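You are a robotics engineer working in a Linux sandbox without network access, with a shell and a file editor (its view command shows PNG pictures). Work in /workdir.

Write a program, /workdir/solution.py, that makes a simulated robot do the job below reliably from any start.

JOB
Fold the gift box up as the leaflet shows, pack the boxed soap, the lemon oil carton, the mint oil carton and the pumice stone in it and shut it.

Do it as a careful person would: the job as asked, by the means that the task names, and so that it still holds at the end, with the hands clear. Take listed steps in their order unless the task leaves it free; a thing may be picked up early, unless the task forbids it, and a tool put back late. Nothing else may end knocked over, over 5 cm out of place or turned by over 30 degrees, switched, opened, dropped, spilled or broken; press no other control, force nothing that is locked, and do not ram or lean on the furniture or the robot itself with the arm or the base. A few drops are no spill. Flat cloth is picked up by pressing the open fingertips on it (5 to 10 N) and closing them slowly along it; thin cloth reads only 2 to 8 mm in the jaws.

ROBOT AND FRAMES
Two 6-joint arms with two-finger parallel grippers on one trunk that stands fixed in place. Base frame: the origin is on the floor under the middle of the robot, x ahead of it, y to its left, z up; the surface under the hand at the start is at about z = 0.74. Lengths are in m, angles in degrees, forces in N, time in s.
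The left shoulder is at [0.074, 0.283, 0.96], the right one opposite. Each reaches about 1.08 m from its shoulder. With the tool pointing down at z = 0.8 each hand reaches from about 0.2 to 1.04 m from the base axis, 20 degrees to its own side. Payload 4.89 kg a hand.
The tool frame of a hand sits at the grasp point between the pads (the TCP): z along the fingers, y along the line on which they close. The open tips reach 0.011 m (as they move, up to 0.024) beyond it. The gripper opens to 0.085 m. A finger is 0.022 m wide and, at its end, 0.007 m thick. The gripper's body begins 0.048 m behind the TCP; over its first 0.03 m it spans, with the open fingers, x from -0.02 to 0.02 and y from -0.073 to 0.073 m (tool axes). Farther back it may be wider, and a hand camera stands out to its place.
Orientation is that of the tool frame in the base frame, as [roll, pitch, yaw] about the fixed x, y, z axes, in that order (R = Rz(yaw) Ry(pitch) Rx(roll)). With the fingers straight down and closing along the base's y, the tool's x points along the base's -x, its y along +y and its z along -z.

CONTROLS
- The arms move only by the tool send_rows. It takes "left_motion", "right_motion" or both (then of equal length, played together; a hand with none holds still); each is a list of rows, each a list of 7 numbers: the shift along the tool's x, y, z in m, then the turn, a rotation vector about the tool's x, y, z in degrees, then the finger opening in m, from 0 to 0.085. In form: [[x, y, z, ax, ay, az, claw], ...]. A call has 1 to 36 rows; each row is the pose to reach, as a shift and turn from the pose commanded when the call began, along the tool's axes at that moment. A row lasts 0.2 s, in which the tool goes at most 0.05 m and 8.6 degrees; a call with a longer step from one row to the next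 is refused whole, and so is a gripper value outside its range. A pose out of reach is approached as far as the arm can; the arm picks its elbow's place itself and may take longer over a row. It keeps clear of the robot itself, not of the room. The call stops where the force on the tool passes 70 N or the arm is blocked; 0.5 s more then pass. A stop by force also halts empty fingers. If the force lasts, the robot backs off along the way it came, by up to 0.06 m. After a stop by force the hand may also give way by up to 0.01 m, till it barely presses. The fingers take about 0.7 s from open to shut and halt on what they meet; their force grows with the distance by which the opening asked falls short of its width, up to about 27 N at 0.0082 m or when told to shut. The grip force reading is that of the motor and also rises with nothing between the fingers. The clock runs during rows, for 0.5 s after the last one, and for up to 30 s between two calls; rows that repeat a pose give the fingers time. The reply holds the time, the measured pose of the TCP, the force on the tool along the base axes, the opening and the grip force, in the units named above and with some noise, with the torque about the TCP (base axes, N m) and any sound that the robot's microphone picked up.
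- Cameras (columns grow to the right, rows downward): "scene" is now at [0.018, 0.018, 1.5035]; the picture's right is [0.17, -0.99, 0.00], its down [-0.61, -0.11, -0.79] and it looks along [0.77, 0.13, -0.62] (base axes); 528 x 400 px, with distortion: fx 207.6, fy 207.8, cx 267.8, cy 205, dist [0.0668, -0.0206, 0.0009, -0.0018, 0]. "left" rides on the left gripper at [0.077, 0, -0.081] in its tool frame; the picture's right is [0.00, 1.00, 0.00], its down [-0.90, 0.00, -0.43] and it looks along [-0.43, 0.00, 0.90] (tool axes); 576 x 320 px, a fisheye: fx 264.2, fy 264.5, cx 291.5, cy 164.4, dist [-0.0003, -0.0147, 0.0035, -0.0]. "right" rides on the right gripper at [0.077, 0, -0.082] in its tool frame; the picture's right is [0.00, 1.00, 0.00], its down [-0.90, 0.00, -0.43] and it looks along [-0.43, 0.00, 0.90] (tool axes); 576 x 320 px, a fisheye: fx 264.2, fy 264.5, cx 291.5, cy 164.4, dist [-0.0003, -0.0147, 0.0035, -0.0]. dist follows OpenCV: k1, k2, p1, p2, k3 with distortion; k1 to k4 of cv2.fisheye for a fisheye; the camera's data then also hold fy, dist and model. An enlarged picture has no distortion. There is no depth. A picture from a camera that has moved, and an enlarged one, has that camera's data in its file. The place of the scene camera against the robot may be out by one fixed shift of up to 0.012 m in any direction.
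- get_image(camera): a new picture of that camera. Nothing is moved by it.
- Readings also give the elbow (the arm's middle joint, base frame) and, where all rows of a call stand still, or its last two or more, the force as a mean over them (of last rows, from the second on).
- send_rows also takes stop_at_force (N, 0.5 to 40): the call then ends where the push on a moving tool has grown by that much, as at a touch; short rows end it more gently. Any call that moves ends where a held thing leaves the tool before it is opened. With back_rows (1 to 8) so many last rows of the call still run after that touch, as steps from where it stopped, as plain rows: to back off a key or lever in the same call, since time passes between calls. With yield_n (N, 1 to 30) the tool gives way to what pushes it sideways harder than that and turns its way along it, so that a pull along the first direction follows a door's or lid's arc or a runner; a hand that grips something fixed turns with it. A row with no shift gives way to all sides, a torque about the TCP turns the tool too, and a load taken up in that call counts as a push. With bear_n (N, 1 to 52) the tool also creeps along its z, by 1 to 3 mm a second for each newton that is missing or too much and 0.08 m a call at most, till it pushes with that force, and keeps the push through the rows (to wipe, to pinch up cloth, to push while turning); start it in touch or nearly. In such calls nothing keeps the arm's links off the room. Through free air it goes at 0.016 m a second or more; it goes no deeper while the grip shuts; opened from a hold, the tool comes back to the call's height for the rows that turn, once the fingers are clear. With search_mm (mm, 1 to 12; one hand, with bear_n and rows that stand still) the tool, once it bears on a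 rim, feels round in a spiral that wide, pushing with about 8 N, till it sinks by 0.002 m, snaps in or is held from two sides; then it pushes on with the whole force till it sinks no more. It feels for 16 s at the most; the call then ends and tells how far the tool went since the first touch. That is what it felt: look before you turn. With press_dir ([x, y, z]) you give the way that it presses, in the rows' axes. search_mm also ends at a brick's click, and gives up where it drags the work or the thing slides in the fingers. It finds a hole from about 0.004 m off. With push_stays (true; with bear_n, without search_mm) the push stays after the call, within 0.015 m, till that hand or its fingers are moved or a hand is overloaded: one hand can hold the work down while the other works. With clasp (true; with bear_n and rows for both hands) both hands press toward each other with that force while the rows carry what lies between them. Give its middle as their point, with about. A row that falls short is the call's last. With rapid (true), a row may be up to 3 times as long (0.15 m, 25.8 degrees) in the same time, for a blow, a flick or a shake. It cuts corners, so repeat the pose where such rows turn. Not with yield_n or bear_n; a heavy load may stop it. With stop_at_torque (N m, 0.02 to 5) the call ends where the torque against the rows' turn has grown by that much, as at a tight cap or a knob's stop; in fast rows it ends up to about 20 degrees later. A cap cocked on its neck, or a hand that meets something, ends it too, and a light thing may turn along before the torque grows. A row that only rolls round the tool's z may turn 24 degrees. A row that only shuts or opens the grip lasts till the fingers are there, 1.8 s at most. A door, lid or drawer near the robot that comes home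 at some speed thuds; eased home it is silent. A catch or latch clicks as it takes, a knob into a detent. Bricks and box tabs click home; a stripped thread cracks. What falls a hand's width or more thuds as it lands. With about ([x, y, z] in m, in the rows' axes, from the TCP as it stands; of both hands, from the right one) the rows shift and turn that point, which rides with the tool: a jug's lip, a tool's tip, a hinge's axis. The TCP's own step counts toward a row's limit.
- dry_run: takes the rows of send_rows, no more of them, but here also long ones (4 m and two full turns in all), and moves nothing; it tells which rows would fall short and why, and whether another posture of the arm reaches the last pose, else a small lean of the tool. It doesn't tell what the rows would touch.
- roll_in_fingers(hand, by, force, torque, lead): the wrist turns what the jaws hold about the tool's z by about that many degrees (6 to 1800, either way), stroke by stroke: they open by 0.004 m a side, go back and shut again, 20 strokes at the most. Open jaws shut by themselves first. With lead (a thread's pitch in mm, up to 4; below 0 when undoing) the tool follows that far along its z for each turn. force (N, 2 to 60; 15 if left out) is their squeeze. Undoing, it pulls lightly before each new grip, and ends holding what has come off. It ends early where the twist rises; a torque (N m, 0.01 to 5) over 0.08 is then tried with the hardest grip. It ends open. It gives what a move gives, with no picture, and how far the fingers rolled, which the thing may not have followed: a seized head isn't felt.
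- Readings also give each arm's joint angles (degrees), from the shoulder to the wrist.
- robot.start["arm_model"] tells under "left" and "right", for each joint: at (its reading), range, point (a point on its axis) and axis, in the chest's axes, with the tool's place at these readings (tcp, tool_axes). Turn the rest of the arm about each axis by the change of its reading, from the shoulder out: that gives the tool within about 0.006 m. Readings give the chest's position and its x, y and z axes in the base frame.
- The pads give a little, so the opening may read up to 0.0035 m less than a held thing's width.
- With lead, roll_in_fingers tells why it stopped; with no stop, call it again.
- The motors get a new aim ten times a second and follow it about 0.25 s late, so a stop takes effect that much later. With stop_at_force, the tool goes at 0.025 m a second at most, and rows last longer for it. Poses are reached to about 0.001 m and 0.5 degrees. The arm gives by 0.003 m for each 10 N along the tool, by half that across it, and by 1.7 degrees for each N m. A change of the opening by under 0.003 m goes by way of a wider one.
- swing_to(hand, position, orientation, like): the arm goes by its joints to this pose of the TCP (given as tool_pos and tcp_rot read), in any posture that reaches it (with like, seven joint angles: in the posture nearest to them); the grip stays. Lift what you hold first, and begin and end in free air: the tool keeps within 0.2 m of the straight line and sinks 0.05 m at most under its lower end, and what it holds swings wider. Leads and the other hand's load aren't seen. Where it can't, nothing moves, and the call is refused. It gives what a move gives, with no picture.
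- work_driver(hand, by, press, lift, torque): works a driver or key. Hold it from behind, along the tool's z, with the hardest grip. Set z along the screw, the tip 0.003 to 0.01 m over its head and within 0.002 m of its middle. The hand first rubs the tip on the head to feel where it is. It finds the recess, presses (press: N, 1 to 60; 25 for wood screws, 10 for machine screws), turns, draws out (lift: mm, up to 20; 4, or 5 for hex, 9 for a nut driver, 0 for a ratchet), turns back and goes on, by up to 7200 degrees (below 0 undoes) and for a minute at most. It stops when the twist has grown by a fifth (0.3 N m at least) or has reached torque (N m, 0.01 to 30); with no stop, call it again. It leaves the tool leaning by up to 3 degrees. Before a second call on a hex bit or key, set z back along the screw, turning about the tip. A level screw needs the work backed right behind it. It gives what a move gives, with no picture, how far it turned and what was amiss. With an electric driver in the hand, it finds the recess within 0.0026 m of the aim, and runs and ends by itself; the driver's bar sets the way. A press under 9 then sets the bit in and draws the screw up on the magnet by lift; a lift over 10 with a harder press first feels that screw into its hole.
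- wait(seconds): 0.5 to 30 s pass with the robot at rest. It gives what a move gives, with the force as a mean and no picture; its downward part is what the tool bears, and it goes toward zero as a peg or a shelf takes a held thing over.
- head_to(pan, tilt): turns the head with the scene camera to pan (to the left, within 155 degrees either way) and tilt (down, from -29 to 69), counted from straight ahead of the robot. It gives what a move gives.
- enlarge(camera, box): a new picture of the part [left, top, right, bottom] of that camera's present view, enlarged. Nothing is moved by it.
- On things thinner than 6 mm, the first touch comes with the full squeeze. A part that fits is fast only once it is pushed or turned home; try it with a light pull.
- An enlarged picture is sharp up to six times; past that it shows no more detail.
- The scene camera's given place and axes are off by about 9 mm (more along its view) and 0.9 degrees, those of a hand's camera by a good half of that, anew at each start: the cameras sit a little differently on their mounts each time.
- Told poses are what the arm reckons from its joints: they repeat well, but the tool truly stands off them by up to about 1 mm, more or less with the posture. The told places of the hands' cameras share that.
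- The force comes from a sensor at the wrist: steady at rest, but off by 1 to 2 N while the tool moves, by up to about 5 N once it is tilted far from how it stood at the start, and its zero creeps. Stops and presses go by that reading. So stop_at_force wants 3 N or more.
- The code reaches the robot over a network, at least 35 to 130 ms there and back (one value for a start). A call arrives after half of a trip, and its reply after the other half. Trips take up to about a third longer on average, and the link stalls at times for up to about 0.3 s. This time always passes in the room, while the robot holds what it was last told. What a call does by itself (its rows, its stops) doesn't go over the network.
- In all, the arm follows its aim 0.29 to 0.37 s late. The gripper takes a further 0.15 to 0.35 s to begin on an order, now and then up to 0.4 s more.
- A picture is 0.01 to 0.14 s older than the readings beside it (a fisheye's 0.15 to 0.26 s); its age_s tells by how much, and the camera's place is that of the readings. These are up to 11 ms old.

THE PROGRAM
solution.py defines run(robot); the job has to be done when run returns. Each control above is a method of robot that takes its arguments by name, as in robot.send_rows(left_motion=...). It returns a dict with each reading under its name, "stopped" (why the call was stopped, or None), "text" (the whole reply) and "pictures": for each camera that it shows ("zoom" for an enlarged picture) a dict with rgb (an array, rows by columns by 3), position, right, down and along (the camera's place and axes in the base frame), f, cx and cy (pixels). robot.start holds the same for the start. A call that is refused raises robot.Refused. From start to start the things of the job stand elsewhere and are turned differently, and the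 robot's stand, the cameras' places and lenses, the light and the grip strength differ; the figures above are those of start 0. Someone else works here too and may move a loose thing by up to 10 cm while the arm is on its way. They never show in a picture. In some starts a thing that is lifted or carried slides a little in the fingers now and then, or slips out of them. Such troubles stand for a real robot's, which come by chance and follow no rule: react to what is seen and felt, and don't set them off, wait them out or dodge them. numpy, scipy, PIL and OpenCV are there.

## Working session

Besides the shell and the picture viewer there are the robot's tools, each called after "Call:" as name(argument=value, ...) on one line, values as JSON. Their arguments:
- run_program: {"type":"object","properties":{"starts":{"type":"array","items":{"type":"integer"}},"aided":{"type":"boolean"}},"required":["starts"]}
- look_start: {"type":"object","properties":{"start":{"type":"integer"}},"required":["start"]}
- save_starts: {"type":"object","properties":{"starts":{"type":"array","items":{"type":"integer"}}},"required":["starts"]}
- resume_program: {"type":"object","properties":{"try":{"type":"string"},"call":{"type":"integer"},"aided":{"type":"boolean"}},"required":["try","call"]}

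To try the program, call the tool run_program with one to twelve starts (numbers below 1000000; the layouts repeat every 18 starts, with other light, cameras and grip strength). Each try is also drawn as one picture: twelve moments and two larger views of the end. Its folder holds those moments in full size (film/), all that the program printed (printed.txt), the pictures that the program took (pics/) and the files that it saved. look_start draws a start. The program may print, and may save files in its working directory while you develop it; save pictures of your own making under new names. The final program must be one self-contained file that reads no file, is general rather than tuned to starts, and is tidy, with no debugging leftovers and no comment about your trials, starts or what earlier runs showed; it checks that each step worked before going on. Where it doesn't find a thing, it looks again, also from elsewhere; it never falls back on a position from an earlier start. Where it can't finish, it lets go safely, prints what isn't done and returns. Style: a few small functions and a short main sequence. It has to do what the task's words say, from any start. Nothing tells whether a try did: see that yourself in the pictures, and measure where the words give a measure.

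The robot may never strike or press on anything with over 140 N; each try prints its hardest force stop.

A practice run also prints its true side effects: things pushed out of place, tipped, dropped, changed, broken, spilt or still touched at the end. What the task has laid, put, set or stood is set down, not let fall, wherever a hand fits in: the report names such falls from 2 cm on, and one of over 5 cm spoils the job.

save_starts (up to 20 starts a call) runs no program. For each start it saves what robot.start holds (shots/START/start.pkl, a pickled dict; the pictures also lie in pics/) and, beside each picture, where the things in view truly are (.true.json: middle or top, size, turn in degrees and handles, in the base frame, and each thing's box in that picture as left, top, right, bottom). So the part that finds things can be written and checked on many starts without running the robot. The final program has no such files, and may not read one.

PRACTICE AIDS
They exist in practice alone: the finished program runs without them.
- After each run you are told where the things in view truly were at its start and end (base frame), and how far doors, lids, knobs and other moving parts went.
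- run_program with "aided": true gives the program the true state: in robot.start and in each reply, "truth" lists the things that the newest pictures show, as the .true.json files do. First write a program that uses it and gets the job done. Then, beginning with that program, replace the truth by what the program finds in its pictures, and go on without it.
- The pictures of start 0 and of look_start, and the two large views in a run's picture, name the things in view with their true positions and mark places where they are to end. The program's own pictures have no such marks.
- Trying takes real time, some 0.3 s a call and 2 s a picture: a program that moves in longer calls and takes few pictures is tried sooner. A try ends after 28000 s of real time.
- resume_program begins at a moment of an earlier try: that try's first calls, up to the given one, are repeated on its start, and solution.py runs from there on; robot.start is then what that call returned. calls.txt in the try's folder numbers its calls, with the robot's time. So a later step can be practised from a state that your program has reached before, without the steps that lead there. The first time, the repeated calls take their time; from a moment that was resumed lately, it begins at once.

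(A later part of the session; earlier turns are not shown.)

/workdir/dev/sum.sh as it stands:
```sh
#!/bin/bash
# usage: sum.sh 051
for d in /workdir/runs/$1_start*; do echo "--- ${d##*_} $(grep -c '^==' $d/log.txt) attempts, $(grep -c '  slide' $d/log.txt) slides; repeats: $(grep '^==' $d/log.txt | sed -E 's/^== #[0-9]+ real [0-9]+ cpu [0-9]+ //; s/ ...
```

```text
truly, at the start (base frame, m): gift box middle [0.765, 0.321, 0.741], turned 30.0 degrees; boxed soap middle [0.977, -0.168, 0.762], turned -123.0 degrees; gift box inside top [0.764, 0.322, 0.743], turned 30.0 degrees; lemon oil carton middle [0.885, -0.099, 0.764], turned -43.0 degrees; mint oil carton middle [0.828, -0.174, 0.764], turned -32.0 degrees; pumice stone middle [0.911, -0.256, 0.76], turned -47.0 degrees; gift box left back ear middle [0.621, 0.345, 0.741], turned to 0.0 degrees (shut 90.0, open 0.0); gift box left side middle [0.666, 0.265, 0.741], turned to 0.0 degrees (shut 90.0, open 0.0); gift box left lid wing middle [0.584, 0.43, 0.741], turned to 0.0 degrees (shut 90.0, open 0.0); gift box back wall middle [0.718, 0.402, 0.741], turned to -0.0 degrees (shut 90.0, open 0.0); gift box left front ear middle [0.714, 0.182, 0.741], turned to -0.0 degrees (shut 90.0, open 0.0); gift box lid middle [0.675, 0.478, 0.741], turned to -0.0 degrees (shut 90.0, open 0.0); gift box front wall middle [0.811, 0.24, 0.741], turned to -0.0 degrees (shut 90.0, open 0.0); gift box lid flap middle [0.633, 0.551, 0.741], turned to 0.0 degrees (shut 90.0, open 0.0); gift box wall top middle [0.823, 0.218, 0.741], turned to -0.0 degrees (shut 90.0, open 0.0); gift box inner wall middle [0.835, 0.197, 0.741], turned to 0.0 degrees (shut 90.0, open 0.0)
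truly, at the end (base frame, m): gift box middle [0.653, 0.205, 0.741], turned -1.0 degrees; boxed soap middle [0.979, -0.169, 0.762], turned -123.0 degrees; gift box inside top [0.653, 0.206, 0.743], turned -1.0 degrees; lemon oil carton middle [0.885, -0.099, 0.764], turned -43.0 degrees; mint oil carton middle [0.828, -0.174, 0.764], turned -32.0 degrees; pumice stone middle [0.911, -0.256, 0.76], turned -47.0 degrees; gift box left lid wing middle [0.567, 0.355, 0.824], turned to 88.4 degrees (shut 90.0, open 0.0); gift box lid flap middle [0.655, 0.416, 0.868], turned to 49.1 degrees (shut 90.0, open 0.0); goods board middle [0.899, -0.172, 0.744], turned -127.0 degrees; gift box lid middle [0.655, 0.362, 0.809], turned to -0.4 degrees (shut 90.0, open 0.0); gift box left back ear middle [0.586, 0.276, 0.763], turned to 84.0 degrees (shut 90.0, open 0.0); gift box wall top middle [0.653, 0.136, 0.785], turned to 85.2 degrees (shut 90.0, open 0.0); gift box front wall middle [0.652, 0.133, 0.763], turned to 89.3 degrees (shut 90.0, open 0.0); gift box inner wall middle [0.653, 0.14, 0.764], turned to 93.8 degrees (shut 90.0, open 0.0); gift box right lid wing middle [0.742, 0.354, 0.824], turned to 88.5 degrees (shut 90.0, open 0.0); gift box back wall middle [0.654, 0.293, 0.755], turned to 38.5 degrees (shut 90.0, open 0.0)
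truly, parts that move: gift box left back ear turns from 90 (shut) to 0 (open) degrees: 0 at the start, -19.6 to 142.9 on the way, 84 at the end; gift box left side turns from 90 (shut) to 0 (open) degrees: 0 at the start, 0 to 143.2 on the way, 88.8 at the end; gift box left lid wing turns from 90 (shut) to 0 (open) degrees: 0 at the start, -1 to 155.5 on the way, 88.4 at the end; gift box back wall turns from 90 (shut) to 0 (open) degrees: -0 at the start, -0.2 to 85 on the way, 38.5 at the end; gift box left front ear turns from 90 (shut) to 0 (open) degrees: -0 at the start, -19.7 to 151.1 on the way, 89.5 at the end; gift box lid turns from 90 (shut) to 0 (open) degrees: -0 at the start, -0.4 to 6 on the way, -0.4 at the end; gift box front wall turns from 90 (shut) to 0 (open) degrees: -0 at the start, -0 to 90.7 on the way, 89.3 at the end; gift box lid flap turns from 90 (shut) to 0 (open) degrees: 0 at the start, 0 to 98 on the way, 49.1 at the end
pack the boxed soap: stopped in row 1 (right hand): the held thing left the tool; the commanded pose is now th
last: pack the boxed soap real 1659

start 23: the program ran to its end; ended at 872 s after 343 calls; force stops 0; side effects: none; picture: runs/051_start23/film.png
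truly, at the start (base frame, m): gift box middle [0.738, 0.227, 0.741], turned -24.0 degrees; boxed soap middle [0.799, -0.144, 0.762], turned 70.0 degrees; gift box inside top [0.739, 0.229, 0.743], turned -24.0 degrees; lemon oil carton middle [0.903, -0.191, 0.764], turned 150.0 degrees; mint oil carton middle [0.943, -0.105, 0.764], turned 161.0 degrees; pumice stone middle [0.844, -0.044, 0.76], turned 146.0 degrees; gift box left side middle [0.635, 0.273, 0.741], turned to 0.0 degrees (shut 90.0, open 0.0); gift box left front ear middle [0.597, 0.186, 0.741], turned to -0.0 degrees (shut 90.0, open 0.0); gift box left back ear middle [0.672, 0.357, 0.741], turned to 0.0 degrees (shut 90.0, open 0.0); gift box left lid wing middle [0.718, 0.437, 0.741], turned to 0.0 degrees (shut 90.0, open 0.0); gift box front wall middle [0.701, 0.142, 0.741], turned to -0.0 degrees (shut 90.0, open 0.0); gift box back wall middle [0.776, 0.313, 0.741], turned to -0.0 degrees (shut 90.0, open 0.0); gift box wall top middle [0.691, 0.119, 0.741], turned to -0.0 degrees (shut 90.0, open 0.0); gift box inner wall middle [0.681, 0.097, 0.741], turned to 0.0 degrees (shut 90.0, open 0.0); gift box lid middle [0.812, 0.393, 0.741], turned to 0.0 degrees (shut 90.0, open 0.0); goods board middle [0.874, -0.123, 0.744], turned 66.0 degrees
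truly, at the end (base frame, m): gift box middle [0.657, 0.206, 0.741], turned 1.0 degrees; gift box wall top middle [0.657, 0.138, 0.785], turned to 85.3 degrees (shut 90.0, open 0.0); gift box front wall middle [0.657, 0.134, 0.763], turned to 89.4 degrees (shut 90.0, open 0.0); gift box left front ear middle [0.593, 0.137, 0.763], turned to 89.5 degrees (shut 90.0, open 0.0); gift box inner wall middle [0.657, 0.141, 0.764], turned to 94.6 degrees (shut 90.0, open 0.0); gift box lid flap middle [0.657, 0.146, 0.765], turned to 84.7 degrees (shut 90.0, open 0.0); goods board middle [0.874, -0.123, 0.744], turned 66.0 degrees; gift box left lid wing middle [0.569, 0.21, 0.767], turned to 87.7 degrees (shut 90.0, open 0.0); gift box back wall middle [0.656, 0.279, 0.763], turned to 87.1 degrees (shut 90.0, open 0.0); gift box left side middle [0.565, 0.205, 0.763], turned to 89.3 degrees (shut 90.0, open 0.0); gift box lid middle [0.657, 0.213, 0.783], turned to 93.9 degrees (shut 90.0, open 0.0); gift box right lid wing middle [0.744, 0.212, 0.767], turned to 88.2 degrees (shut 90.0, open 0.0); gift box right side middle [0.749, 0.207, 0.763], turned to 89.3 degrees (shut 90.0, open 0.0)
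truly, parts that move: gift box left side turns from 90 (shut) to 0 (open) degrees: 0 at the start, 0 to 146 on the way, 89.3 at the end; gift box left front ear turns from 90 (shut) to 0 (open) degrees: -0 at the start, -27 to 148.5 on the way, 89.5 at the end; gift box left back ear turns from 90 (shut) to 0 (open) degrees: 0 at the start, -27 to 145.6 on the way, 89.3 at the end; gift box left lid wing turns from 90 (shut) to 0 (open) degrees: 0 at the start, 0 to 155.1 on the way, 87.7 at the end; gift box front wall turns from 90 (shut) to 0 (open) degrees: -0 at the start, -0 to 90.6 on the way, 89.4 at the end; gift box back wall turns from 90 (shut) to 0 (open) degrees: -0 at the start, -0.2 to 90.6 on the way, 87.1 at the end; gift box wall top turns from 90 (shut) to 0 (open) degrees: -0 at the start, -0 to 97.6 on the way, 85.3 at the end; gift box inner wall turns from 90 (shut) to 0 (open) degrees: 0 at the start, 0 to 109.2 on the way, 94.6 at the end
The box is folded, packed and shut.
last: press the lid home real 1758

start 24: the program ran to its end; ended at 950 s after 377 calls; force stops 0; side effects: none; picture: runs/051_start24/film.png
truly, at the start (base frame, m): gift box middle [0.815, 0.318, 0.741], turned 44.0 degrees; boxed soap middle [0.855, -0.241, 0.762], turned 112.0 degrees; gift box inside top [0.814, 0.319, 0.743], turned 44.0 degrees; lemon oil carton middle [0.964, -0.205, 0.764], turned -168.0 degrees; mint oil carton middle [0.934, -0.115, 0.764], turned -157.0 degrees; pumice stone middle [0.82, -0.137, 0.76], turned -172.0 degrees; gift box left back ear middle [0.669, 0.306, 0.741], turned to 0.0 degrees (shut 90.0, open 0.0); gift box left side middle [0.734, 0.239, 0.741], turned to 0.0 degrees (shut 90.0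, open 0.0); gift box left lid wing middle [0.612, 0.378, 0.741], turned to 0.0 degrees (shut 90.0, open 0.0); goods board middle [0.896, -0.175, 0.744], turned 108.0 degrees; gift box left front ear middle [0.801, 0.171, 0.741], turned to -0.0 degrees (shut 90.0, open 0.0); gift box back wall middle [0.75, 0.385, 0.741], turned to -0.0 degrees (shut 90.0, open 0.0); gift box lid middle [0.688, 0.448, 0.741], turned to -0.0 degrees (shut 90.0, open 0.0)
truly, at the end (base frame, m): gift box middle [0.664, 0.199, 0.741], turned 3.0 degrees; gift box wall top middle [0.668, 0.131, 0.785], turned to 84.0 degrees (shut 90.0, open 0.0); gift box left back ear middle [0.594, 0.265, 0.763], turned to 89.3 degrees (shut 90.0, open 0.0); gift box front wall middle [0.668, 0.127, 0.763], turned to 89.3 degrees (shut 90.0, open 0.0); gift box left front ear middle [0.603, 0.128, 0.763], turned to 89.5 degrees (shut 90.0, open 0.0); gift box inner wall middle [0.667, 0.134, 0.764], turned to 95.3 degrees (shut 90.0, open 0.0); gift box lid flap middle [0.667, 0.139, 0.765], turned to 85.5 degrees (shut 90.0, open 0.0); gift box back wall middle [0.661, 0.272, 0.763], turned to 87.1 degrees (shut 90.0, open 0.0); gift box left lid wing middle [0.577, 0.2, 0.767], turned to 87.4 degrees (shut 90.0, open 0.0); gift box left side middle [0.573, 0.195, 0.763], turned to 89.2 degrees (shut 90.0, open 0.0); goods board middle [0.896, -0.175, 0.744], turned 108.0 degrees; gift box lid middle [0.664, 0.206, 0.784], turned to 93.7 degrees (shut 90.0, open 0.0); gift box right lid wing middle [0.752, 0.208, 0.767], turned to 88.4 degrees (shut 90.0, open 0.0); gift box right side middle [0.756, 0.203, 0.763], turned to 89.2 degrees (shut 90.0, open 0.0)
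truly, parts that move: gift box left back ear turns from 90 (shut) to 0 (open) degrees: 0 at the start, -17.1 to 146.4 on the way, 89.3 at the end; gift box left side turns from 90 (shut) to 0 (open) degrees: 0 at the start, 0 to 142.3 on the way, 89.2 at the end; gift box left lid wing turns from 90 (shut) to 0 (open) degrees: 0 at the start, -1.1 to 150.9 on the way, 87.4 at the end; gift box left front ear turns from 90 (shut) to 0 (open) degrees: -0 at the start, -17.1 to 146.9 on the way, 89.5 at the end; gift box back wall turns from 90 (shut) to 0 (open) degrees: -0 at the start, -0.1 to 90.6 on the way, 87.1 at the end; gift box lid turns from 90 (shut) to 0 (open) degrees: -0 at the start, -1.6 to 93.7 on the way, 93.7 at the end; gift box lid flap turns from 90 (shut) to 0 (open) degrees: -0 at the start, -0 to 102.1 on the way, 85.5 at the end; gift box front wall turns from 90 (shut) to 0 (open) degrees: -0 at the start, -0 to 90.7 on the way, 89.3 at the end
The box is folded, packed and shut.
last: press the lid home real 1878

start 25: the program ran to its end; ended at 834 s after 341 calls; force stops 0; side effects: none; picture: runs/051_start25/film.png
truly, at the start (base frame, m): gift box middle [0.78, 0.178, 0.741], turned -94.0 degrees; boxed soap middle [0.907, -0.15, 0.762], turned -122.0 degrees; gift box inside top [0.782, 0.178, 0.743], turned -94.0 degrees; lemon oil carton middle [0.814, -0.082, 0.764], turned -42.0 degrees; mint oil carton middle [0.758, -0.158, 0.764], turned -31.0 degrees; pumice stone middle [0.842, -0.238, 0.76], turned -46.0 degrees; gift box left front ear middle [0.693, 0.297, 0.741], turned to -0.0 degrees (shut 90.0, open 0.0); gift box wall top middle [0.663, 0.186, 0.741], turned to -0.0 degrees (shut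 90.0, open 0.0); gift box inner wall middle [0.638, 0.187, 0.741], turned to 0.0 degrees (shut 90.0, open 0.0); gift box front wall middle [0.687, 0.184, 0.741], turned to -0.0 degrees (shut 90.0, open 0.0); gift box left side middle [0.788, 0.291, 0.741], turned to 0.0 degrees (shut 90.0, open 0.0); gift box right front ear middle [0.678, 0.071, 0.741], turned to -0.0 degrees (shut 90.0, open 0.0); gift box right side middle [0.773, 0.065, 0.741], turned to 0.0 degrees (shut 90.0, open 0.0); gift box left back ear middle [0.88, 0.285, 0.741], turned to 0.0 degrees (shut 90.0, open 0.0); gift box back wall middle [0.874, 0.172, 0.741], turned to -0.0 degrees (shut 90.0, open 0.0); goods board middle [0.829, -0.154, 0.744], turned -126.0 degrees
truly, at the end (base frame, m): gift box middle [0.666, 0.107, 0.741], turned 0.0 degrees; gift box wall top middle [0.666, 0.038, 0.785], turned to 83.4 degrees (shut 90.0, open 0.0); gift box left back ear middle [0.599, 0.176, 0.763], turned to 89.3 degrees (shut 90.0, open 0.0); gift box left front ear middle [0.601, 0.039, 0.763], turned to 89.5 degrees (shut 90.0, open 0.0); gift box front wall middle [0.666, 0.035, 0.763], turned to 89.3 degrees (shut 90.0, open 0.0); gift box inner wall middle [0.666, 0.042, 0.764], turned to 95.6 degrees (shut 90.0, open 0.0); gift box lid flap middle [0.666, 0.047, 0.767], turned to 86.4 degrees (shut 90.0, open 0.0); goods board middle [0.829, -0.154, 0.744], turned -126.0 degrees; gift box back wall middle [0.667, 0.18, 0.763], turned to 87.0 degrees (shut 90.0, open 0.0); gift box left lid wing middle [0.579, 0.112, 0.768], turned to 87.3 degrees (shut 90.0, open 0.0); gift box left side middle [0.575, 0.107, 0.763], turned to 89.1 degrees (shut 90.0, open 0.0); gift box lid middle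 [0.667, 0.114, 0.784], turned to 93.0 degrees (shut 90.0, open 0.0); gift box right lid wing middle [0.754, 0.111, 0.768], turned to 88.9 degrees (shut 90.0, open 0.0); gift box right side middle [0.758, 0.107, 0.763], turned to 89.1 degrees (shut 90.0, open 0.0)
truly, parts that move: gift box left front ear turns from 90 (shut) to 0 (open) degrees: -0 at the start, -25.5 to 149.6 on the way, 89.5 at the end; gift box wall top turns from 90 (shut) to 0 (open) degrees: -0 at the start, -0 to 97.6 on the way, 83.4 at the end; gift box inner wall turns from 90 (shut) to 0 (open) degrees: 0 at the start, 0 to 109.5 on the way, 95.6 at the end; gift box front wall turns from 90 (shut) to 0 (open) degrees: -0 at the start, -0 to 90.6 on the way, 89.3 at the end; gift box left side turns from 90 (shut) to 0 (open) degrees: 0 at the start, 0 to 145.5 on the way, 89.1 at the end; gift box right front ear turns from 90 (shut) to 0 (open) degrees: -0 at the start, -21.5 to 146.4 on the way, 89.5 at the end; gift box right side turns from 90 (shut) to 0 (open) degrees: 0 at the start, 0 to 143.9 on the way, 89.1 at the end; gift box left back ear turns from 90 (shut) to 0 (open) degrees: 0 at the start, -25.5 to 146.6 on the way, 89.3 at the end
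The box is folded, packed and shut.
last: press the lid home real 1559

start 26: the program ran to its end; ended at 875 s after 344 calls; force stops 0; side effects: none; picture: runs/051_start26/film.png
truly, at the start (base frame, m): gift box middle [0.793, 0.217, 0.741], turned -83.0 degrees; boxed soap middle [0.792, -0.229, 0.762], turned 113.0 degrees; gift box inside top [0.795, 0.217, 0.743], turned -83.0 degrees; lemon oil carton middle [0.901, -0.192, 0.764], turned -167.0 degrees; mint oil carton middle [0.87, -0.102, 0.764], turned -156.0 degrees; pumice stone middle [0.756, -0.125, 0.76], turned -171.0 degrees; gift box inner wall middle [0.652, 0.2, 0.741], turned to 0.0 degrees (shut 90.0, open 0.0); gift box wall top middle [0.676, 0.203, 0.741], turned to -0.0 degrees (shut 90.0, open 0.0); gift box front wall middle [0.701, 0.206, 0.741], turned to -0.0 degrees (shut 90.0, open 0.0); gift box left front ear middle [0.685, 0.318, 0.741], turned to -0.0 degrees (shut 90.0, open 0.0); gift box right front ear middle [0.712, 0.093, 0.741], turned to -0.0 degrees (shut 90.0, open 0.0); gift box left side middle [0.78, 0.329, 0.741], turned to 0.0 degrees (shut 90.0, open 0.0); goods board middle [0.832, -0.163, 0.744], turned 109.0 degrees; gift box right side middle [0.807, 0.105, 0.741], turned to 0.0 degrees (shut 90.0, open 0.0); gift box back wall middle [0.886, 0.228, 0.741], turned to -0.0 degrees (shut 90.0, open 0.0); gift box left back ear middle [0.872, 0.34, 0.741], turned to 0.0 degrees (shut 90.0, open 0.0)
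truly, at the end (base frame, m): gift box middle [0.691, 0.161, 0.741], turned -3.0 degrees; goods board middle [0.832, -0.163, 0.744], turned 109.0 degrees; gift box wall top middle [0.688, 0.093, 0.785], turned to 84.8 degrees (shut 90.0, open 0.0); gift box left back ear middle [0.627, 0.233, 0.763], turned to 89.3 degrees (shut 90.0, open 0.0); gift box front wall middle [0.688, 0.089, 0.763], turned to 89.3 degrees (shut 90.0, open 0.0); gift box left front ear middle [0.624, 0.096, 0.763], turned to 89.5 degrees (shut 90.0, open 0.0); gift box inner wall middle [0.688, 0.096, 0.764], turned to 94.2 degrees (shut 90.0, open 0.0); gift box lid flap middle [0.689, 0.101, 0.766], turned to 86.8 degrees (shut 90.0, open 0.0); gift box back wall middle [0.695, 0.234, 0.763], turned to 87.6 degrees (shut 90.0, open 0.0); gift box left lid wing middle [0.604, 0.169, 0.768], turned to 87.3 degrees (shut 90.0, open 0.0); gift box left side middle [0.6, 0.165, 0.763], turned to 89.1 degrees (shut 90.0, open 0.0); gift box lid middle [0.692, 0.168, 0.784], turned to 92.8 degrees (shut 90.0, open 0.0); gift box right lid wing middle [0.779, 0.161, 0.768], turned to 88.9 degrees (shut 90.0, open 0.0); gift box right side middle [0.783, 0.157, 0.763], turned to 89.1 degrees (shut 90.0, open 0.0)
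truly, parts that move: gift box inner wall turns from 90 (shut) to 0 (open) degrees: 0 at the start, 0 to 109.2 on the way, 94.2 at the end; gift box wall top turns from 90 (shut) to 0 (open) degrees: -0 at the start, -0 to 98.2 on the way, 84.8 at the end; gift box front wall turns from 90 (shut) to 0 (open) degrees: -0 at the start, -0 to 90.7 on the way, 89.3 at the end; gift box left front ear turns from 90 (shut) to 0 (open) degrees: -0 at the start, -24.5 to 148 on the way, 89.5 at the end; gift box right front ear turns from 90 (shut) to 0 (open) degrees: -0 at the start, -20.1 to 143.9 on the way, 89.5 at the end; gift box left side turns from 90 (shut) to 0 (open) degrees: 0 at the start, 0 to 145.1 on the way, 89.1 at the end; gift box right side turns from 90 (shut) to 0 (open) degrees: 0 at the start, 0 to 143.4 on the way, 89.1 at the end; gift box back wall turns from 90 (shut) to 0 (open) degrees: -0 at the start, -0.2 to 90.6 on the way, 87.6 at the end
The box is folded, packed and shut.
last: press the lid home real 1744

start 27: the program ran to its end; ended at 1089 s after 461 calls; force stops 0; side effects: none; picture: runs/051_start27/film.png
truly, at the start (base frame, m): gift box middle [0.787, -0.351, 0.741], turned -157.0 degrees; boxed soap middle [0.537, -0.641, 0.762], turned 151.0 degrees; gift box inside top [0.788, -0.353, 0.743], turned -157.0 degrees; lemon oil carton middle [0.599, -0.544, 0.764], turned -129.0 degrees; mint oil carton middle [0.519, -0.493, 0.764], turned -118.0 degrees; pumice stone middle [0.444, -0.582, 0.76], turned -133.0 degrees; goods board middle [0.527, -0.564, 0.744], turned 147.0 degrees; gift box right front ear middle [0.646, -0.308, 0.741], turned to -0.0 degrees (shut 90.0, open 0.0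); gift box inner wall middle [0.731, -0.22, 0.741], turned to 0.0 degrees (shut 90.0, open 0.0); gift box wall top middle [0.74, -0.243, 0.741], turned to -0.0 degrees (shut 90.0, open 0.0); gift box front wall middle [0.75, -0.265, 0.741], turned to -0.0 degrees (shut 90.0, open 0.0); gift box right back ear middle [0.72, -0.481, 0.741], turned to 0.0 degrees (shut 90.0, open 0.0); gift box right side middle [0.683, -0.396, 0.741], turned to 0.0 degrees (shut 90.0, open 0.0)
truly, at the end (base frame, m): gift box middle [0.762, -0.223, 0.741], turned -180.0 degrees; goods board middle [0.527, -0.564, 0.744], turned 147.0 degrees; gift box wall top middle [0.761, -0.154, 0.785], turned to 82.5 degrees (shut 90.0, open 0.0); gift box front wall middle [0.761, -0.151, 0.763], turned to 89.4 degrees (shut 90.0, open 0.0); gift box right front ear middle [0.696, -0.155, 0.763], turned to 89.5 degrees (shut 90.0, open 0.0); gift box lid flap middle [0.761, -0.162, 0.77], turned to 87.1 degrees (shut 90.0, open 0.0); gift box inner wall middle [0.761, -0.158, 0.764], turned to 96.7 degrees (shut 90.0, open 0.0); gift box right lid wing middle [0.674, -0.227, 0.77], turned to 87.3 degrees (shut 90.0, open 0.0); gift box back wall middle [0.762, -0.295, 0.763], turned to 86.9 degrees (shut 90.0, open 0.0); gift box right side middle [0.67, -0.223, 0.763], turned to 89.0 degrees (shut 90.0, open 0.0); gift box lid middle [0.762, -0.23, 0.786], turned to 91.9 degrees (shut 90.0, open 0.0); gift box left lid wing middle [0.849, -0.226, 0.77], turned to 87.4 degrees (shut 90.0, open 0.0); gift box left side middle [0.853, -0.222, 0.763], turned to 89.4 degrees (shut 90.0, open 0.0)
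truly, parts that move: gift box right front ear turns from 90 (shut) to 0 (open) degrees: -0 at the start, -19 to 146.4 on the way, 89.5 at the end; gift box inner wall turns from 90 (shut) to 0 (open) degrees: 0 at the start, 0 to 110.1 on the way, 96.7 at the end; gift box wall top turns from 90 (shut) to 0 (open) degrees: -0 at the start, -0 to 97.4 on the way, 82.5 at the end; gift box front wall turns from 90 (shut) to 0 (open) degrees: -0 at the start, -0 to 90.6 on the way, 89.4 at the end; gift box right back ear turns from 90 (shut) to 0 (open) degrees: 0 at the start, -18.9 to 145.4 on the way, 89.3 at the end; gift box right side turns from 90 (shut) to 0 (open) degrees: 0 at the start, 0 to 143 on the way, 89 at the end; gift box left side turns from 90 (shut) to 0 (open) degrees: 0 at the start, 0 to 146.1 on the way, 89.4 at the end; gift box back wall turns from 90 (shut) to 0 (open) degrees: -0 at the start, -0.1 to 90.6 on the way, 86.9 at the end
The box is folded, packed and shut.
last: press the lid home real 2111

start 29: the program ran to its end; ended at 813 s after 336 calls; force stops 0; side effects: none; picture: runs/051_start29/film.png
truly, at the start (base frame, m): gift box middle [0.743, 0.225, 0.741], turned -105.0 degrees; boxed soap middle [0.766, -0.197, 0.762], turned 109.0 degrees; gift box inside top [0.744, 0.225, 0.743], turned -105.0 degrees; lemon oil carton middle [0.877, -0.167, 0.764], turned -171.0 degrees; mint oil carton middle [0.852, -0.075, 0.764], turned -160.0 degrees; pumice stone middle [0.737, -0.091, 0.76], turned -175.0 degrees; gift box wall top middle [0.629, 0.257, 0.741], turned to -0.0 degrees (shut 90.0, open 0.0); gift box inner wall middle [0.605, 0.263, 0.741], turned to -0.0 degrees (shut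 90.0, open 0.0); gift box front wall middle [0.653, 0.25, 0.741], turned to -0.0 degrees (shut 90.0, open 0.0); gift box left front ear middle [0.681, 0.359, 0.741], turned to -0.0 degrees (shut 90.0, open 0.0); gift box right front ear middle [0.621, 0.142, 0.741], turned to -0.0 degrees (shut 90.0, open 0.0); gift box left side middle [0.773, 0.334, 0.741], turned to 0.0 degrees (shut 90.0, open 0.0); gift box right side middle [0.712, 0.116, 0.741], turned to 0.0 degrees (shut 90.0, open 0.0); gift box back wall middle [0.832, 0.2, 0.741], turned to -0.0 degrees (shut 90.0, open 0.0); gift box left back ear middle [0.862, 0.309, 0.741], turned to 0.0 degrees (shut 90.0, open 0.0); gift box right back ear middle [0.802, 0.092, 0.741], turned to 0.0 degrees (shut 90.0, open 0.0)
truly, at the end (base frame, m): gift box middle [0.679, 0.111, 0.741], turned -1.0 degrees; gift box wall top middle [0.678, 0.042, 0.785], turned to 83.4 degrees (shut 90.0, open 0.0); goods board middle [0.811, -0.133, 0.744], turned 105.0 degrees; gift box left front ear middle [0.613, 0.043, 0.763], turned to 89.5 degrees (shut 90.0, open 0.0); gift box front wall middle [0.678, 0.039, 0.763], turned to 89.3 degrees (shut 90.0, open 0.0); gift box inner wall middle [0.678, 0.046, 0.764], turned to 95.7 degrees (shut 90.0, open 0.0); gift box lid flap middle [0.678, 0.05, 0.766], turned to 85.8 degrees (shut 90.0, open 0.0); gift box back wall middle [0.68, 0.183, 0.763], turned to 87.1 degrees (shut 90.0, open 0.0); gift box left lid wing middle [0.591, 0.116, 0.767], turned to 87.4 degrees (shut 90.0, open 0.0); gift box left side middle [0.587, 0.112, 0.763], turned to 89.2 degrees (shut 90.0, open 0.0); gift box lid middle [0.679, 0.118, 0.784], turned to 93.7 degrees (shut 90.0, open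 0.0); gift box right lid wing middle [0.766, 0.114, 0.767], turned to 88.2 degrees (shut 90.0, open 0.0); gift box right side middle [0.771, 0.109, 0.763], turned to 89.2 degrees (shut 90.0, open 0.0)
truly, parts that move: gift box wall top turns from 90 (shut) to 0 (open) degrees: -0 at the start, -0 to 97.6 on the way, 83.4 at the end; gift box inner wall turns from 90 (shut) to 0 (open) degrees: -0 at the start, -0 to 109.2 on the way, 95.7 at the end; gift box front wall turns from 90 (shut) to 0 (open) degrees: -0 at the start, -0 to 90.6 on the way, 89.3 at the end; gift box left front ear turns from 90 (shut) to 0 (open) degrees: -0 at the start, -23.4 to 146.4 on the way, 89.5 at the end; gift box right front ear turns from 90 (shut) to 0 (open) degrees: -0 at the start, -27 to 145 on the way, 89.5 at the end; gift box left side turns from 90 (shut) to 0 (open) degrees: 0 at the start, 0 to 144.7 on the way, 89.2 at the end; gift box right side turns from 90 (shut) to 0 (open) degrees: 0 at the start, 0 to 145.8 on the way, 89.2 at the end; gift box back wall turns from 90 (shut) to 0 (open) degrees: -0 at the start, -0.1 to 90.6 on the way, 87.1 at the end
The box is folded, packed and shut.
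last: press the lid home real 1483

start 30: the program ran to its end; ended at 866 s after 341 calls; force stops 0; side effects: none; picture: runs/051_start30/film.png
truly, at the start (base frame, m): gift box middle [0.81, 0.151, 0.741], turned 16.0 degrees; boxed soap middle [0.781, -0.254, 0.762], turned 107.0 degrees; gift box inside top [0.809, 0.153, 0.743], turned 16.0 degrees; lemon oil carton middle [0.893, -0.228, 0.764], turned -173.0 degrees; mint oil carton middle [0.871, -0.135, 0.764], turned -162.0 degrees; pumice stone middle [0.756, -0.147, 0.76], turned -177.0 degrees; gift box left back ear middle [0.676, 0.209, 0.741], turned to 0.0 degrees (shut 90.0, open 0.0); gift box left lid wing middle [0.66, 0.3, 0.741], turned to 0.0 degrees (shut 90.0, open 0.0); gift box left side middle [0.701, 0.12, 0.741], turned to 0.0 degrees (shut 90.0, open 0.0); goods board middle [0.828, -0.192, 0.744], turned 103.0 degrees; gift box lid middle [0.76, 0.325, 0.741], turned to 0.0 degrees (shut 90.0, open 0.0); gift box back wall middle [0.784, 0.241, 0.741], turned to -0.0 degrees (shut 90.0, open 0.0); gift box lid flap middle [0.737, 0.406, 0.741], turned to 0.0 degrees (shut 90.0, open 0.0); gift box left front ear middle [0.727, 0.028, 0.741], turned to -0.0 degrees (shut 90.0, open 0.0); gift box right lid wing middle [0.859, 0.356, 0.741], turned to 0.0 degrees (shut 90.0, open 0.0); gift box front wall middle [0.835, 0.061, 0.741], turned to -0.0 degrees (shut 90.0, open 0.0)
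truly, at the end (base frame, m): gift box middle [0.653, 0.207, 0.741], turned 0.0 degrees; gift box inside top [0.653, 0.209, 0.743], turned 0.0 degrees; gift box wall top middle [0.654, 0.138, 0.785], turned to 85.6 degrees (shut 90.0, open 0.0); goods board middle [0.828, -0.192, 0.744], turned 103.0 degrees; gift box front wall middle [0.654, 0.135, 0.763], turned to 89.3 degrees (shut 90.0, open 0.0); gift box left front ear middle [0.589, 0.138, 0.763], turned to 89.5 degrees (shut 90.0, open 0.0); gift box inner wall middle [0.654, 0.142, 0.764], turned to 93.9 degrees (shut 90.0, open 0.0); gift box lid flap middle [0.653, 0.146, 0.765], turned to 85.3 degrees (shut 90.0, open 0.0); gift box left lid wing middle [0.565, 0.211, 0.767], turned to 87.4 degrees (shut 90.0, open 0.0); gift box back wall middle [0.652, 0.28, 0.763], turned to 87.1 degrees (shut 90.0, open 0.0); gift box left side middle [0.561, 0.206, 0.763], turned to 89.3 degrees (shut 90.0, open 0.0); gift box lid middle [0.653, 0.214, 0.783], turned to 93.7 degrees (shut 90.0, open 0.0); gift box right lid wing middle [0.74, 0.212, 0.767], turned to 88.4 degrees (shut 90.0, open 0.0); gift box right side middle [0.745, 0.208, 0.763], turned to 89.3 degrees (shut 90.0, open 0.0)
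truly, parts that move: gift box left back ear turns from 90 (shut) to 0 (open) degrees: 0 at the start, -20.5 to 146.5 on the way, 89.4 at the end; gift box left lid wing turns from 90 (shut) to 0 (open) degrees: 0 at the start, -1.1 to 155.3 on the way, 87.4 at the end; gift box left side turns from 90 (shut) to 0 (open) degrees: 0 at the start, 0 to 143.6 on the way, 89.3 at the end; gift box lid turns from 90 (shut) to 0 (open) degrees: 0 at the start, -0.2 to 93.8 on the way, 93.7 at the end; gift box back wall turns from 90 (shut) to 0 (open) degrees: -0 at the start, -0.2 to 90.6 on the way, 87.1 at the end; gift box lid flap turns from 90 (shut) to 0 (open) degrees: 0 at the start, 0 to 105.1 on the way, 85.3 at the end; gift box left front ear turns from 90 (shut) to 0 (open) degrees: -0 at the start, -20.5 to 149.4 on the way, 89.5 at the end; gift box right lid wing turns from 90 (shut) to 0 (open) degrees: 0 at the start, 0 to 155.6 on the way, 88.4 at the end
The box is folded, packed and shut.
last: press the lid home real 1863

start 31: the program ran to its end; ended at 596 s after 220 calls; force stops 0; side effects: none; picture: runs/051_start31/film.png
truly, at the start (base frame, m): gift box middle [0.739, 0.205, 0.741], turned -79.0 degrees; boxed soap middle [0.951, -0.003, 0.762], turned -88.0 degrees; gift box inside top [0.74, 0.205, 0.743], turned -79.0 degrees; lemon oil carton middle [0.837, 0.001, 0.764], turned -8.0 degrees; mint oil carton middle [0.833, -0.094, 0.764], turned 3.0 degrees; pumice stone middle [0.948, -0.113, 0.76], turned -12.0 degrees; gift box left side middle [0.717, 0.316, 0.741], turned to 0.0 degrees (shut 90.0, open 0.0); gift box left front ear middle [0.624, 0.298, 0.741], turned to -0.0 degrees (shut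 90.0, open 0.0); gift box left back ear middle [0.808, 0.333, 0.741], turned to 0.0 degrees (shut 90.0, open 0.0); gift box front wall middle [0.647, 0.187, 0.741], turned to -0.0 degrees (shut 90.0, open 0.0); gift box wall top middle [0.623, 0.183, 0.741], turned to -0.0 degrees (shut 90.0, open 0.0); gift box back wall middle [0.83, 0.222, 0.741], turned to -0.0 degrees (shut 90.0, open 0.0); gift box inner wall middle [0.599, 0.178, 0.741], turned to -0.0 degrees (shut 90.0, open 0.0); gift box left lid wing middle [0.9, 0.341, 0.741], turned to 0.0 degrees (shut 90.0, open 0.0); gift box lid middle [0.917, 0.239, 0.741], turned to -0.0 degrees (shut 90.0, open 0.0); gift box right side middle [0.76, 0.094, 0.741], turned to 0.0 degrees (shut 90.0, open 0.0)
truly, at the end (base frame, m): gift box middle [0.685, 0.209, 0.741], turned -75.0 degrees; boxed soap middle [0.951, -0.003, 0.762], turned -88.0 degrees; gift box inside top [0.687, 0.21, 0.743], turned -75.0 degrees; lemon oil carton middle [0.837, 0.001, 0.764], turned -8.0 degrees; mint oil carton middle [0.833, -0.094, 0.764], turned 3.0 degrees; pumice stone middle [0.948, -0.113, 0.76], turned -12.0 degrees; goods board middle [0.89, -0.051, 0.744], turned -92.0 degrees; gift box left front ear middle [0.6, 0.256, 0.766], turned to 85.1 degrees (shut 90.0, open 0.0); gift box right side middle [0.709, 0.119, 0.763], turned to 83.8 degrees (shut 90.0, open 0.0); gift box left side middle [0.661, 0.3, 0.763], turned to 84.2 degrees (shut 90.0, open 0.0); gift box right front ear middle [0.634, 0.127, 0.766], turned to 84.6 degrees (shut 90.0, open 0.0); gift box inner wall middle [0.607, 0.189, 0.789], turned to 72.7 degrees (shut 90.0, open 0.0); gift box right back ear middle [0.771, 0.16, 0.765], turned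 to 84.5 degrees (shut 90.0, open 0.0); gift box wall top middle [0.589, 0.184, 0.778], turned to 34.1 degrees (shut 90.0, open 0.0); gift box front wall middle [0.602, 0.187, 0.758], turned to 49.4 degrees (shut 90.0, open 0.0); gift box left back ear middle [0.736, 0.295, 0.765], turned to 82.8 degrees (shut 90.0, open 0.0)
truly, parts that move: gift box left side turns from 90 (shut) to 0 (open) degrees: 0 at the start, 0 to 145.4 on the way, 84.2 at the end; gift box left front ear turns from 90 (shut) to 0 (open) degrees: -0 at the start, -25.7 to 146.3 on the way, 85.1 at the end; gift box left back ear turns from 90 (shut) to 0 (open) degrees: 0 at the start, -25.7 to 143.8 on the way, 82.8 at the end; gift box front wall turns from 90 (shut) to 0 (open) degrees: -0 at the start, -0 to 90.7 on the way, 49.4 at the end; gift box wall top turns from 90 (shut) to 0 (open) degrees: -0 at the start, -0 to 60.5 on the way, 34.1 at the end; gift box back wall turns from 90 (shut) to 0 (open) degrees: -0 at the start, -0.2 to 0.2 on the way, 0.2 at the end; gift box inner wall turns from 90 (shut) to 0 (open) degrees: -0 at the start, -0.1 to 122 on the way, 72.7 at the end; gift box left lid wing turns from 90 (shut) to 0 (open) degrees: 0 at the start, 0 to 0 on the way, 0 at the end
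last: roll the inner wall in real 1140
```

```bash
cd /workdir; cp -r src dev/src_051; dev/sum.sh 051; for s in 21 31; do echo "--- $s"; awk '/== .*roll the inner/{p=1} /== .*fold the left wing/{p=0} p' runs/051_start$s/log.txt | cut -c1-200 | sed 's/stopped in row/ROW/; s/; the commanded pose is now the measured one//' | sed -n '8,22p'; done
```

```text
--- start18 18 attempts, 1 slides; repeats: 
      1 !! The box is folded, packed and shut.
--- start20 18 attempts, 1 slides; repeats: 
      1 !! The box is folded, packed and shut.
--- start21 11 attempts, 2 slides; repeats:  2 fold the left side; 3 roll the inner wall in;
      1 TOO MANY FAILS
--- start22 16 attempts, 1 slides; repeats:  2 fold the left side; 2 fold the left wing; 2 pack the boxed soap;
      1 !! pack the boxed soap: stopped in row 1 (right hand): the held thing left the tool; the commanded pose is now the measured one
      1 TOO MANY FAILS
--- start23 18 attempts, 1 slides; repeats: 
      1 !! The box is folded, packed and shut.
--- start24 18 attempts, 4 slides; repeats: 
      1 !! The box is folded, packed and shut.
--- start25 18 attempts, 1 slides; repeats: 
      1 !! The box is folded, packed and shut.
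--- start26 18 attempts, 1 slides; repeats: 
      1 !! The box is folded, packed and shut.
--- start27 19 attempts, 10 slides; repeats:  2 fold the front;
      1 !! The box is folded, packed and shut.
--- start29 18 attempts, 1 slides; repeats: 
      1 !! The box is folded, packed and shut.
--- start30 18 attempts, 1 slides; repeats: 
      1 !! The box is folded, packed and shut.
--- start31 11 attempts, 1 slides; repeats:  4 roll the inner wall in;
      1 TOO MANY FAILS
--- 21
     #175 458s n17 r -0.1 -93.7 68.5 w41.3 F -0.3 -1.0 0.9   fro=90 rim=5 inn=4 ls=83 rs=83
     #176 466s n36 r 0.0 -60.5 16.8 w28.8 F -0.8 -6.1 10.7   fro=91 rim=61 inn=86 ls=87 rs=87
     #177 467s n2 r 0.0 -62.6 13.4 w24.8 F 0.4 -3.2 7.2   fro=90 rim=62 inn=92 ls=87 rs=87
     #178 469s n4 r -0.6 -67.0 13.0 w9.2 F -0.1 -13.5 6.6   fro=91 rim=65 inn=114 ls=88 rs=88
     #179 472s n2 r -0.7 -67.2 12.7 w9.2 F 0.3 1.5 -0.9   fro=90 rim=65 inn=115 ls=88 rs=88
     #180 474s n7 r -0.7 -67.0 12.7 w9.2 F -2.2 -7.9 24.7   fro=90 rim=64 inn=115 ls=88 rs=88
     #181 476s n5 r 0.3 -66.4 2.4 w17.3 F 0.4 -1.2 10.8   fro=90 rim=60 inn=112 ls=88 rs=88
     #182 477s n3 r 0.6 -64.4 21.9 w17.5 F -0.2 3.7 -1.0   fro=89 rim=53 inn=107 ls=88 rs=88
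     #183 479s n5 r 0.4 -67.6 21.7 w9.2 F 1.0 -3.5 1.6   fro=91 rim=58 inn=121 ls=88 rs=88
     #184 480s n2 r 0.4 -67.6 21.7 w9.2 F 1.0 -5.5 2.6   fro=91 rim=58 inn=121 ls=88 rs=88
     #185 483s n12 r 0.3 -67.5 19.8 w9.2 F 1.3 -12.6 37.7   fro=91 rim=60 inn=119 ls=88 rs=88
     #186 486s n5 r 0.2 -66.4 1.1 w30.7 F 0.7 -1.9 12.1   fro=89 rim=54 inn=110 ls=88 rs=88
     #187 489s n9 r 0.2 -67.6 52.6 w0.0 F 0.1 0.0 2.0   fro=52 rim=37 inn=77 ls=83 rs=84
     #188 492s n15 r 0.2 -66.2 45.0 w0.0 F 0.6 -2.1 16.6   fro=51 rim=39 inn=85 ls=90 rs=90
     #189 494s n3 r -0.0 -68.3 90.4 w0.0 F 0.1 0.2 1.0   fro=50 rim=36 inn=70 ls=83 rs=84
--- 31
     #148 416s n17 r -0.2 -94.3 68.0 w40.7 F -0.3 -2.8 -1.3   fro=89 rim=5 inn=4 ls=83 rs=82
     #149 425s n36 r -0.6 -60.3 14.8 w27.6 F 0.6 -3.8 5.0   fro=90 rim=52 inn=98 ls=86 rs=86
     #150 427s n2 r -0.9 -62.6 13.1 w23.2 F 0.9 -3.6 5.1   fro=89 rim=52 inn=104 ls=86 rs=86
     #151 428s n4 r -1.2 -67.4 12.5 w9.2 F 1.4 -12.0 4.3   fro=91 rim=58 inn=122 ls=87 rs=88
     #152 430s n2 r -1.1 -67.4 12.2 w9.2 F -0.5 1.4 -1.3   fro=91 rim=58 inn=121 ls=88 rs=88
     #153 432s n7 r -1.2 -67.4 12.1 w9.2 F 2.6 -7.6 24.1   fro=91 rim=59 inn=120 ls=88 rs=88
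     #154 436s n5 r -1.3 -67.0 12.8 w17.6 F 0.1 2.7 0.9   fro=90 rim=53 inn=117 ls=88 rs=88
     #155 437s n3 r 0.0 -65.7 21.8 w17.6 F -0.8 3.5 -2.0   fro=89 rim=48 inn=115 ls=88 rs=88
     #156 439s n5 r -0.1 -67.2 21.9 w9.9 F 0.3 -1.4 -0.8   fro=91 rim=55 inn=122 ls=88 rs=88
     #157 441s n2 r -0.1 -67.6 21.9 w9.2 F 1.9 -4.3 -0.2   fro=91 rim=58 inn=121 ls=88 rs=88
     #158 445s n12 r -1.1 -67.4 16.5 w9.2 F 4.0 -9.2 32.6   fro=91 rim=60 inn=119 ls=88 rs=88
     #159 448s n5 r -0.8 -67.2 17.5 w31.2 F 0.3 1.3 1.9   fro=88 rim=50 inn=106 ls=88 rs=88
     #160 453s n9 r -0.7 -67.9 52.8 w0.0 F 0.7 -0.7 0.6   fro=50 rim=35 inn=79 ls=84 rs=84
     #161 456s n15 r -0.5 -66.3 44.5 w0.0 F 2.6 -2.0 16.6   fro=50 rim=37 inn=88 ls=90 rs=90
     #162 458s n3 r -0.1 -69.3 90.4 w0.0 F -0.1 -0.2 -0.1   fro=50 rim=34 inn=71 ls=84 rs=84
```

```bash
cd /workdir && for s in 18 22 24 27; do echo "--- $s"; awk '/== .*roll the inner/{p=1} /== .*fold the left wing/{p=0} p' runs/051_start$s/log.txt | cut -c1-200 | sed 's/stopped in row/ROW/; s/; the commanded pose is now the measured one//' | sed -n '9,15p'; done; echo; awk '/== .*pack the boxed/{p=1} p' runs/051_start22/log.txt | cut -c1-200 | sed 's/stopped in row/ROW/; s/; the commanded pose is now the measured one//' | head -40
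```

```text
--- 18
     #146 447s n36 r 1.1 -60.5 13.9 w28.8 F -0.5 -4.1 5.5   fro=90 rim=96 inn=51 ls=90 rs=90
     #147 449s n2 r 1.0 -62.9 11.5 w24.5 F -0.9 -2.8 3.4   fro=89 rim=96 inn=58 ls=90 rs=90
     #148 451s n4 r 1.0 -64.7 11.7 w20.5 F -1.1 -7.8 1.7   fro=89 rim=88 inn=73 ls=89 rs=89
     #149 452s n4 r 1.1 -65.7 12.5 w18.9 F 0.9 -3.7 -3.0   fro=88 rim=84 inn=80 ls=89 rs=89
     #150 455s n4 r 1.2 -66.8 15.2 w15.2 F 1.1 -4.3 -3.8   fro=89 rim=75 inn=95 ls=88 rs=88
     #151 457s n4 r 1.2 -69.4 15.6 w9.3 F 1.5 -3.7 -6.2   fro=90 rim=71 inn=109 ls=88 rs=88
     #152 459s n2 r 1.0 -69.9 13.2 w9.3 F 1.0 -0.7 -4.7   fro=90 rim=72 inn=108 ls=88 rs=88
--- 22
     #165 491s n36 r 1.3 -61.0 17.1 w29.3 F 1.6 -8.2 8.8   fro=91 rim=97 inn=47 ls=90 rs=90
     #166 492s n2 r 1.2 -62.9 13.5 w25.3 F 2.4 -4.3 5.4   fro=91 rim=98 inn=54 ls=90 rs=90
     #167 494s n4 r 1.3 -64.8 13.4 w22.0 F 0.1 -7.6 3.9   fro=89 rim=96 inn=61 ls=90 rs=90
     #168 495s n4 r 1.2 -64.9 13.2 w21.5 F 4.0 -5.4 -0.0   fro=89 rim=95 inn=64 ls=90 rs=90
     #169 497s n4 r 0.9 -65.3 15.0 w20.0 F 2.2 0.5 -4.0   fro=88 rim=91 inn=70 ls=89 rs=90
     #170 498s n4 r 0.9 -66.3 18.3 w17.5 F 1.8 0.5 -4.4   fro=88 rim=82 inn=83 ls=89 rs=89
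     #171 500s n4 r 0.9 -67.0 20.9 w16.0 F 2.5 2.4 -5.4   fro=89 rim=77 inn=91 ls=89 rs=89
--- 24
     #181 514s n36 r 1.4 -60.3 18.0 w26.8 F -0.3 -5.2 11.0   fro=91 rim=98 inn=48 ls=90 rs=90
     #182 516s n2 r -0.9 -61.4 11.5 w25.2 F -0.8 0.9 3.3   fro=90 rim=97 inn=56 ls=90 rs=90
     #183 518s n4 r -0.2 -63.7 11.5 w20.3 F -2.5 -2.9 2.0   fro=89 rim=89 inn=72 ls=89 rs=89
     #184 520s n4 r 0.1 -65.8 12.7 w15.7 F -1.2 -2.7 -3.3   fro=89 rim=75 inn=95 ls=88 rs=88
     #185 522s n4 r 0.1 -68.4 14.1 w9.2 F 1.5 -3.4 -5.6   fro=90 rim=71 inn=109 ls=88 rs=88
     #186 524s n2 r 0.1 -68.6 11.9 w9.2 F 1.5 -0.4 -3.9   fro=90 rim=71 inn=109 ls=88 rs=88
     #187 527s n10 r 0.3 -68.5 11.8 w9.2 F -5.0 -7.4 21.6   fro=90 rim=72 inn=108 ls=88 rs=88
--- 27
     #239 592s n36 r 0.4 -61.1 15.4 w28.0 F 0.3 2.8 0.0 ROW 36 (right hand): the held thing left the tool  fro=89 rim=97 inn=51 ls=90 rs=90
     #240 594s n3 r 0.4 -62.5 13.5 w24.8 F 0.5 -1.3 4.8   fro=89 rim=97 inn=56 ls=90 rs=90
     #241 595s n4 r 0.2 -65.5 13.1 w18.5 F 0.2 -3.0 4.0   fro=89 rim=82 inn=82 ls=89 rs=89
     #242 597s n4 r 0.4 -68.7 13.6 w9.2 F 1.2 -6.2 0.7   fro=90 rim=70 inn=110 ls=88 rs=88
     #243 600s n2 r 0.2 -68.8 13.6 w9.2 F 1.9 -0.3 -1.2   fro=90 rim=70 inn=110 ls=88 rs=88
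     #244 602s n8 r 0.2 -68.7 12.6 w9.2 F -3.8 -6.4 29.9   fro=90 rim=79 inn=102 ls=89 rs=89
     #245 605s n5 r 0.5 -69.0 12.3 w17.3 F 0.2 -0.1 0.3  click, click fro=89 rim=80 inn=99 ls=89 rs=89

== #278 real 1609 cpu 89 pack the boxed soap 8 right 0 
     #279 759s n36 r 307.3 -365.0 112.4 w75.2 F -1.9 -0.8 -0.4   
     #280 761s n4 r 327.6 -373.0 92.1 w71.5 F -1.5 -0.6 -0.4   
  good boxed soap right True [0.62 0.7 ] err 0.7 -1.8 1.0 z 9.0
     #282 763s n3 r 327.0 -374.5 57.4 w71.5 F -2.0 -0.9 0.2   
     #283 765s n6 r 327.4 -374.5 21.2 w71.5 F -1.4 -0.6 0.3   
     #284 767s n5 r 327.3 -374.5 21.4 w46.0 F -1.5 -0.8 0.6   
     #285 769s n4 r 329.3 -371.3 74.3 w34.5 F -1.7 -1.1 -0.2   
     #286 770s n36 r 329.4 -371.2 74.2 w34.5 F -2.1 -1.2 -0.2 ROW 1 (right hand): the held thing left the tool  
!! pack the boxed soap: ROW 1 (right hand): the held thing left the tool
     #288 772s n3 l -206.0 245.6 270.0 w85.3 F -0.7 0.6 -0.2   
     #289 781s n36 r 154.1 -291.2 244.2 w82.0 F -0.3 -0.5 0.8   
     #290 783s n3 r 139.6 -287.5 268.5 w85.3 F -0.7 -1.1 -0.2   
  look #293 at 653.0 207.3 -0.4 err 0.0 2.3 0.6 fit 0.94 fro=87/89 rim=85/85 inn=93/94 bac=39/38 fla=51/49 ls=90/89 lfe=84/nan lbe=84/84 lw=87/88 rs=88/nan rfe=84/90 rbe=87/84 rw=87/88
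== #293 real 1659 cpu 90 pack the boxed soap 8 right 0 
TOO MANY FAILS
```

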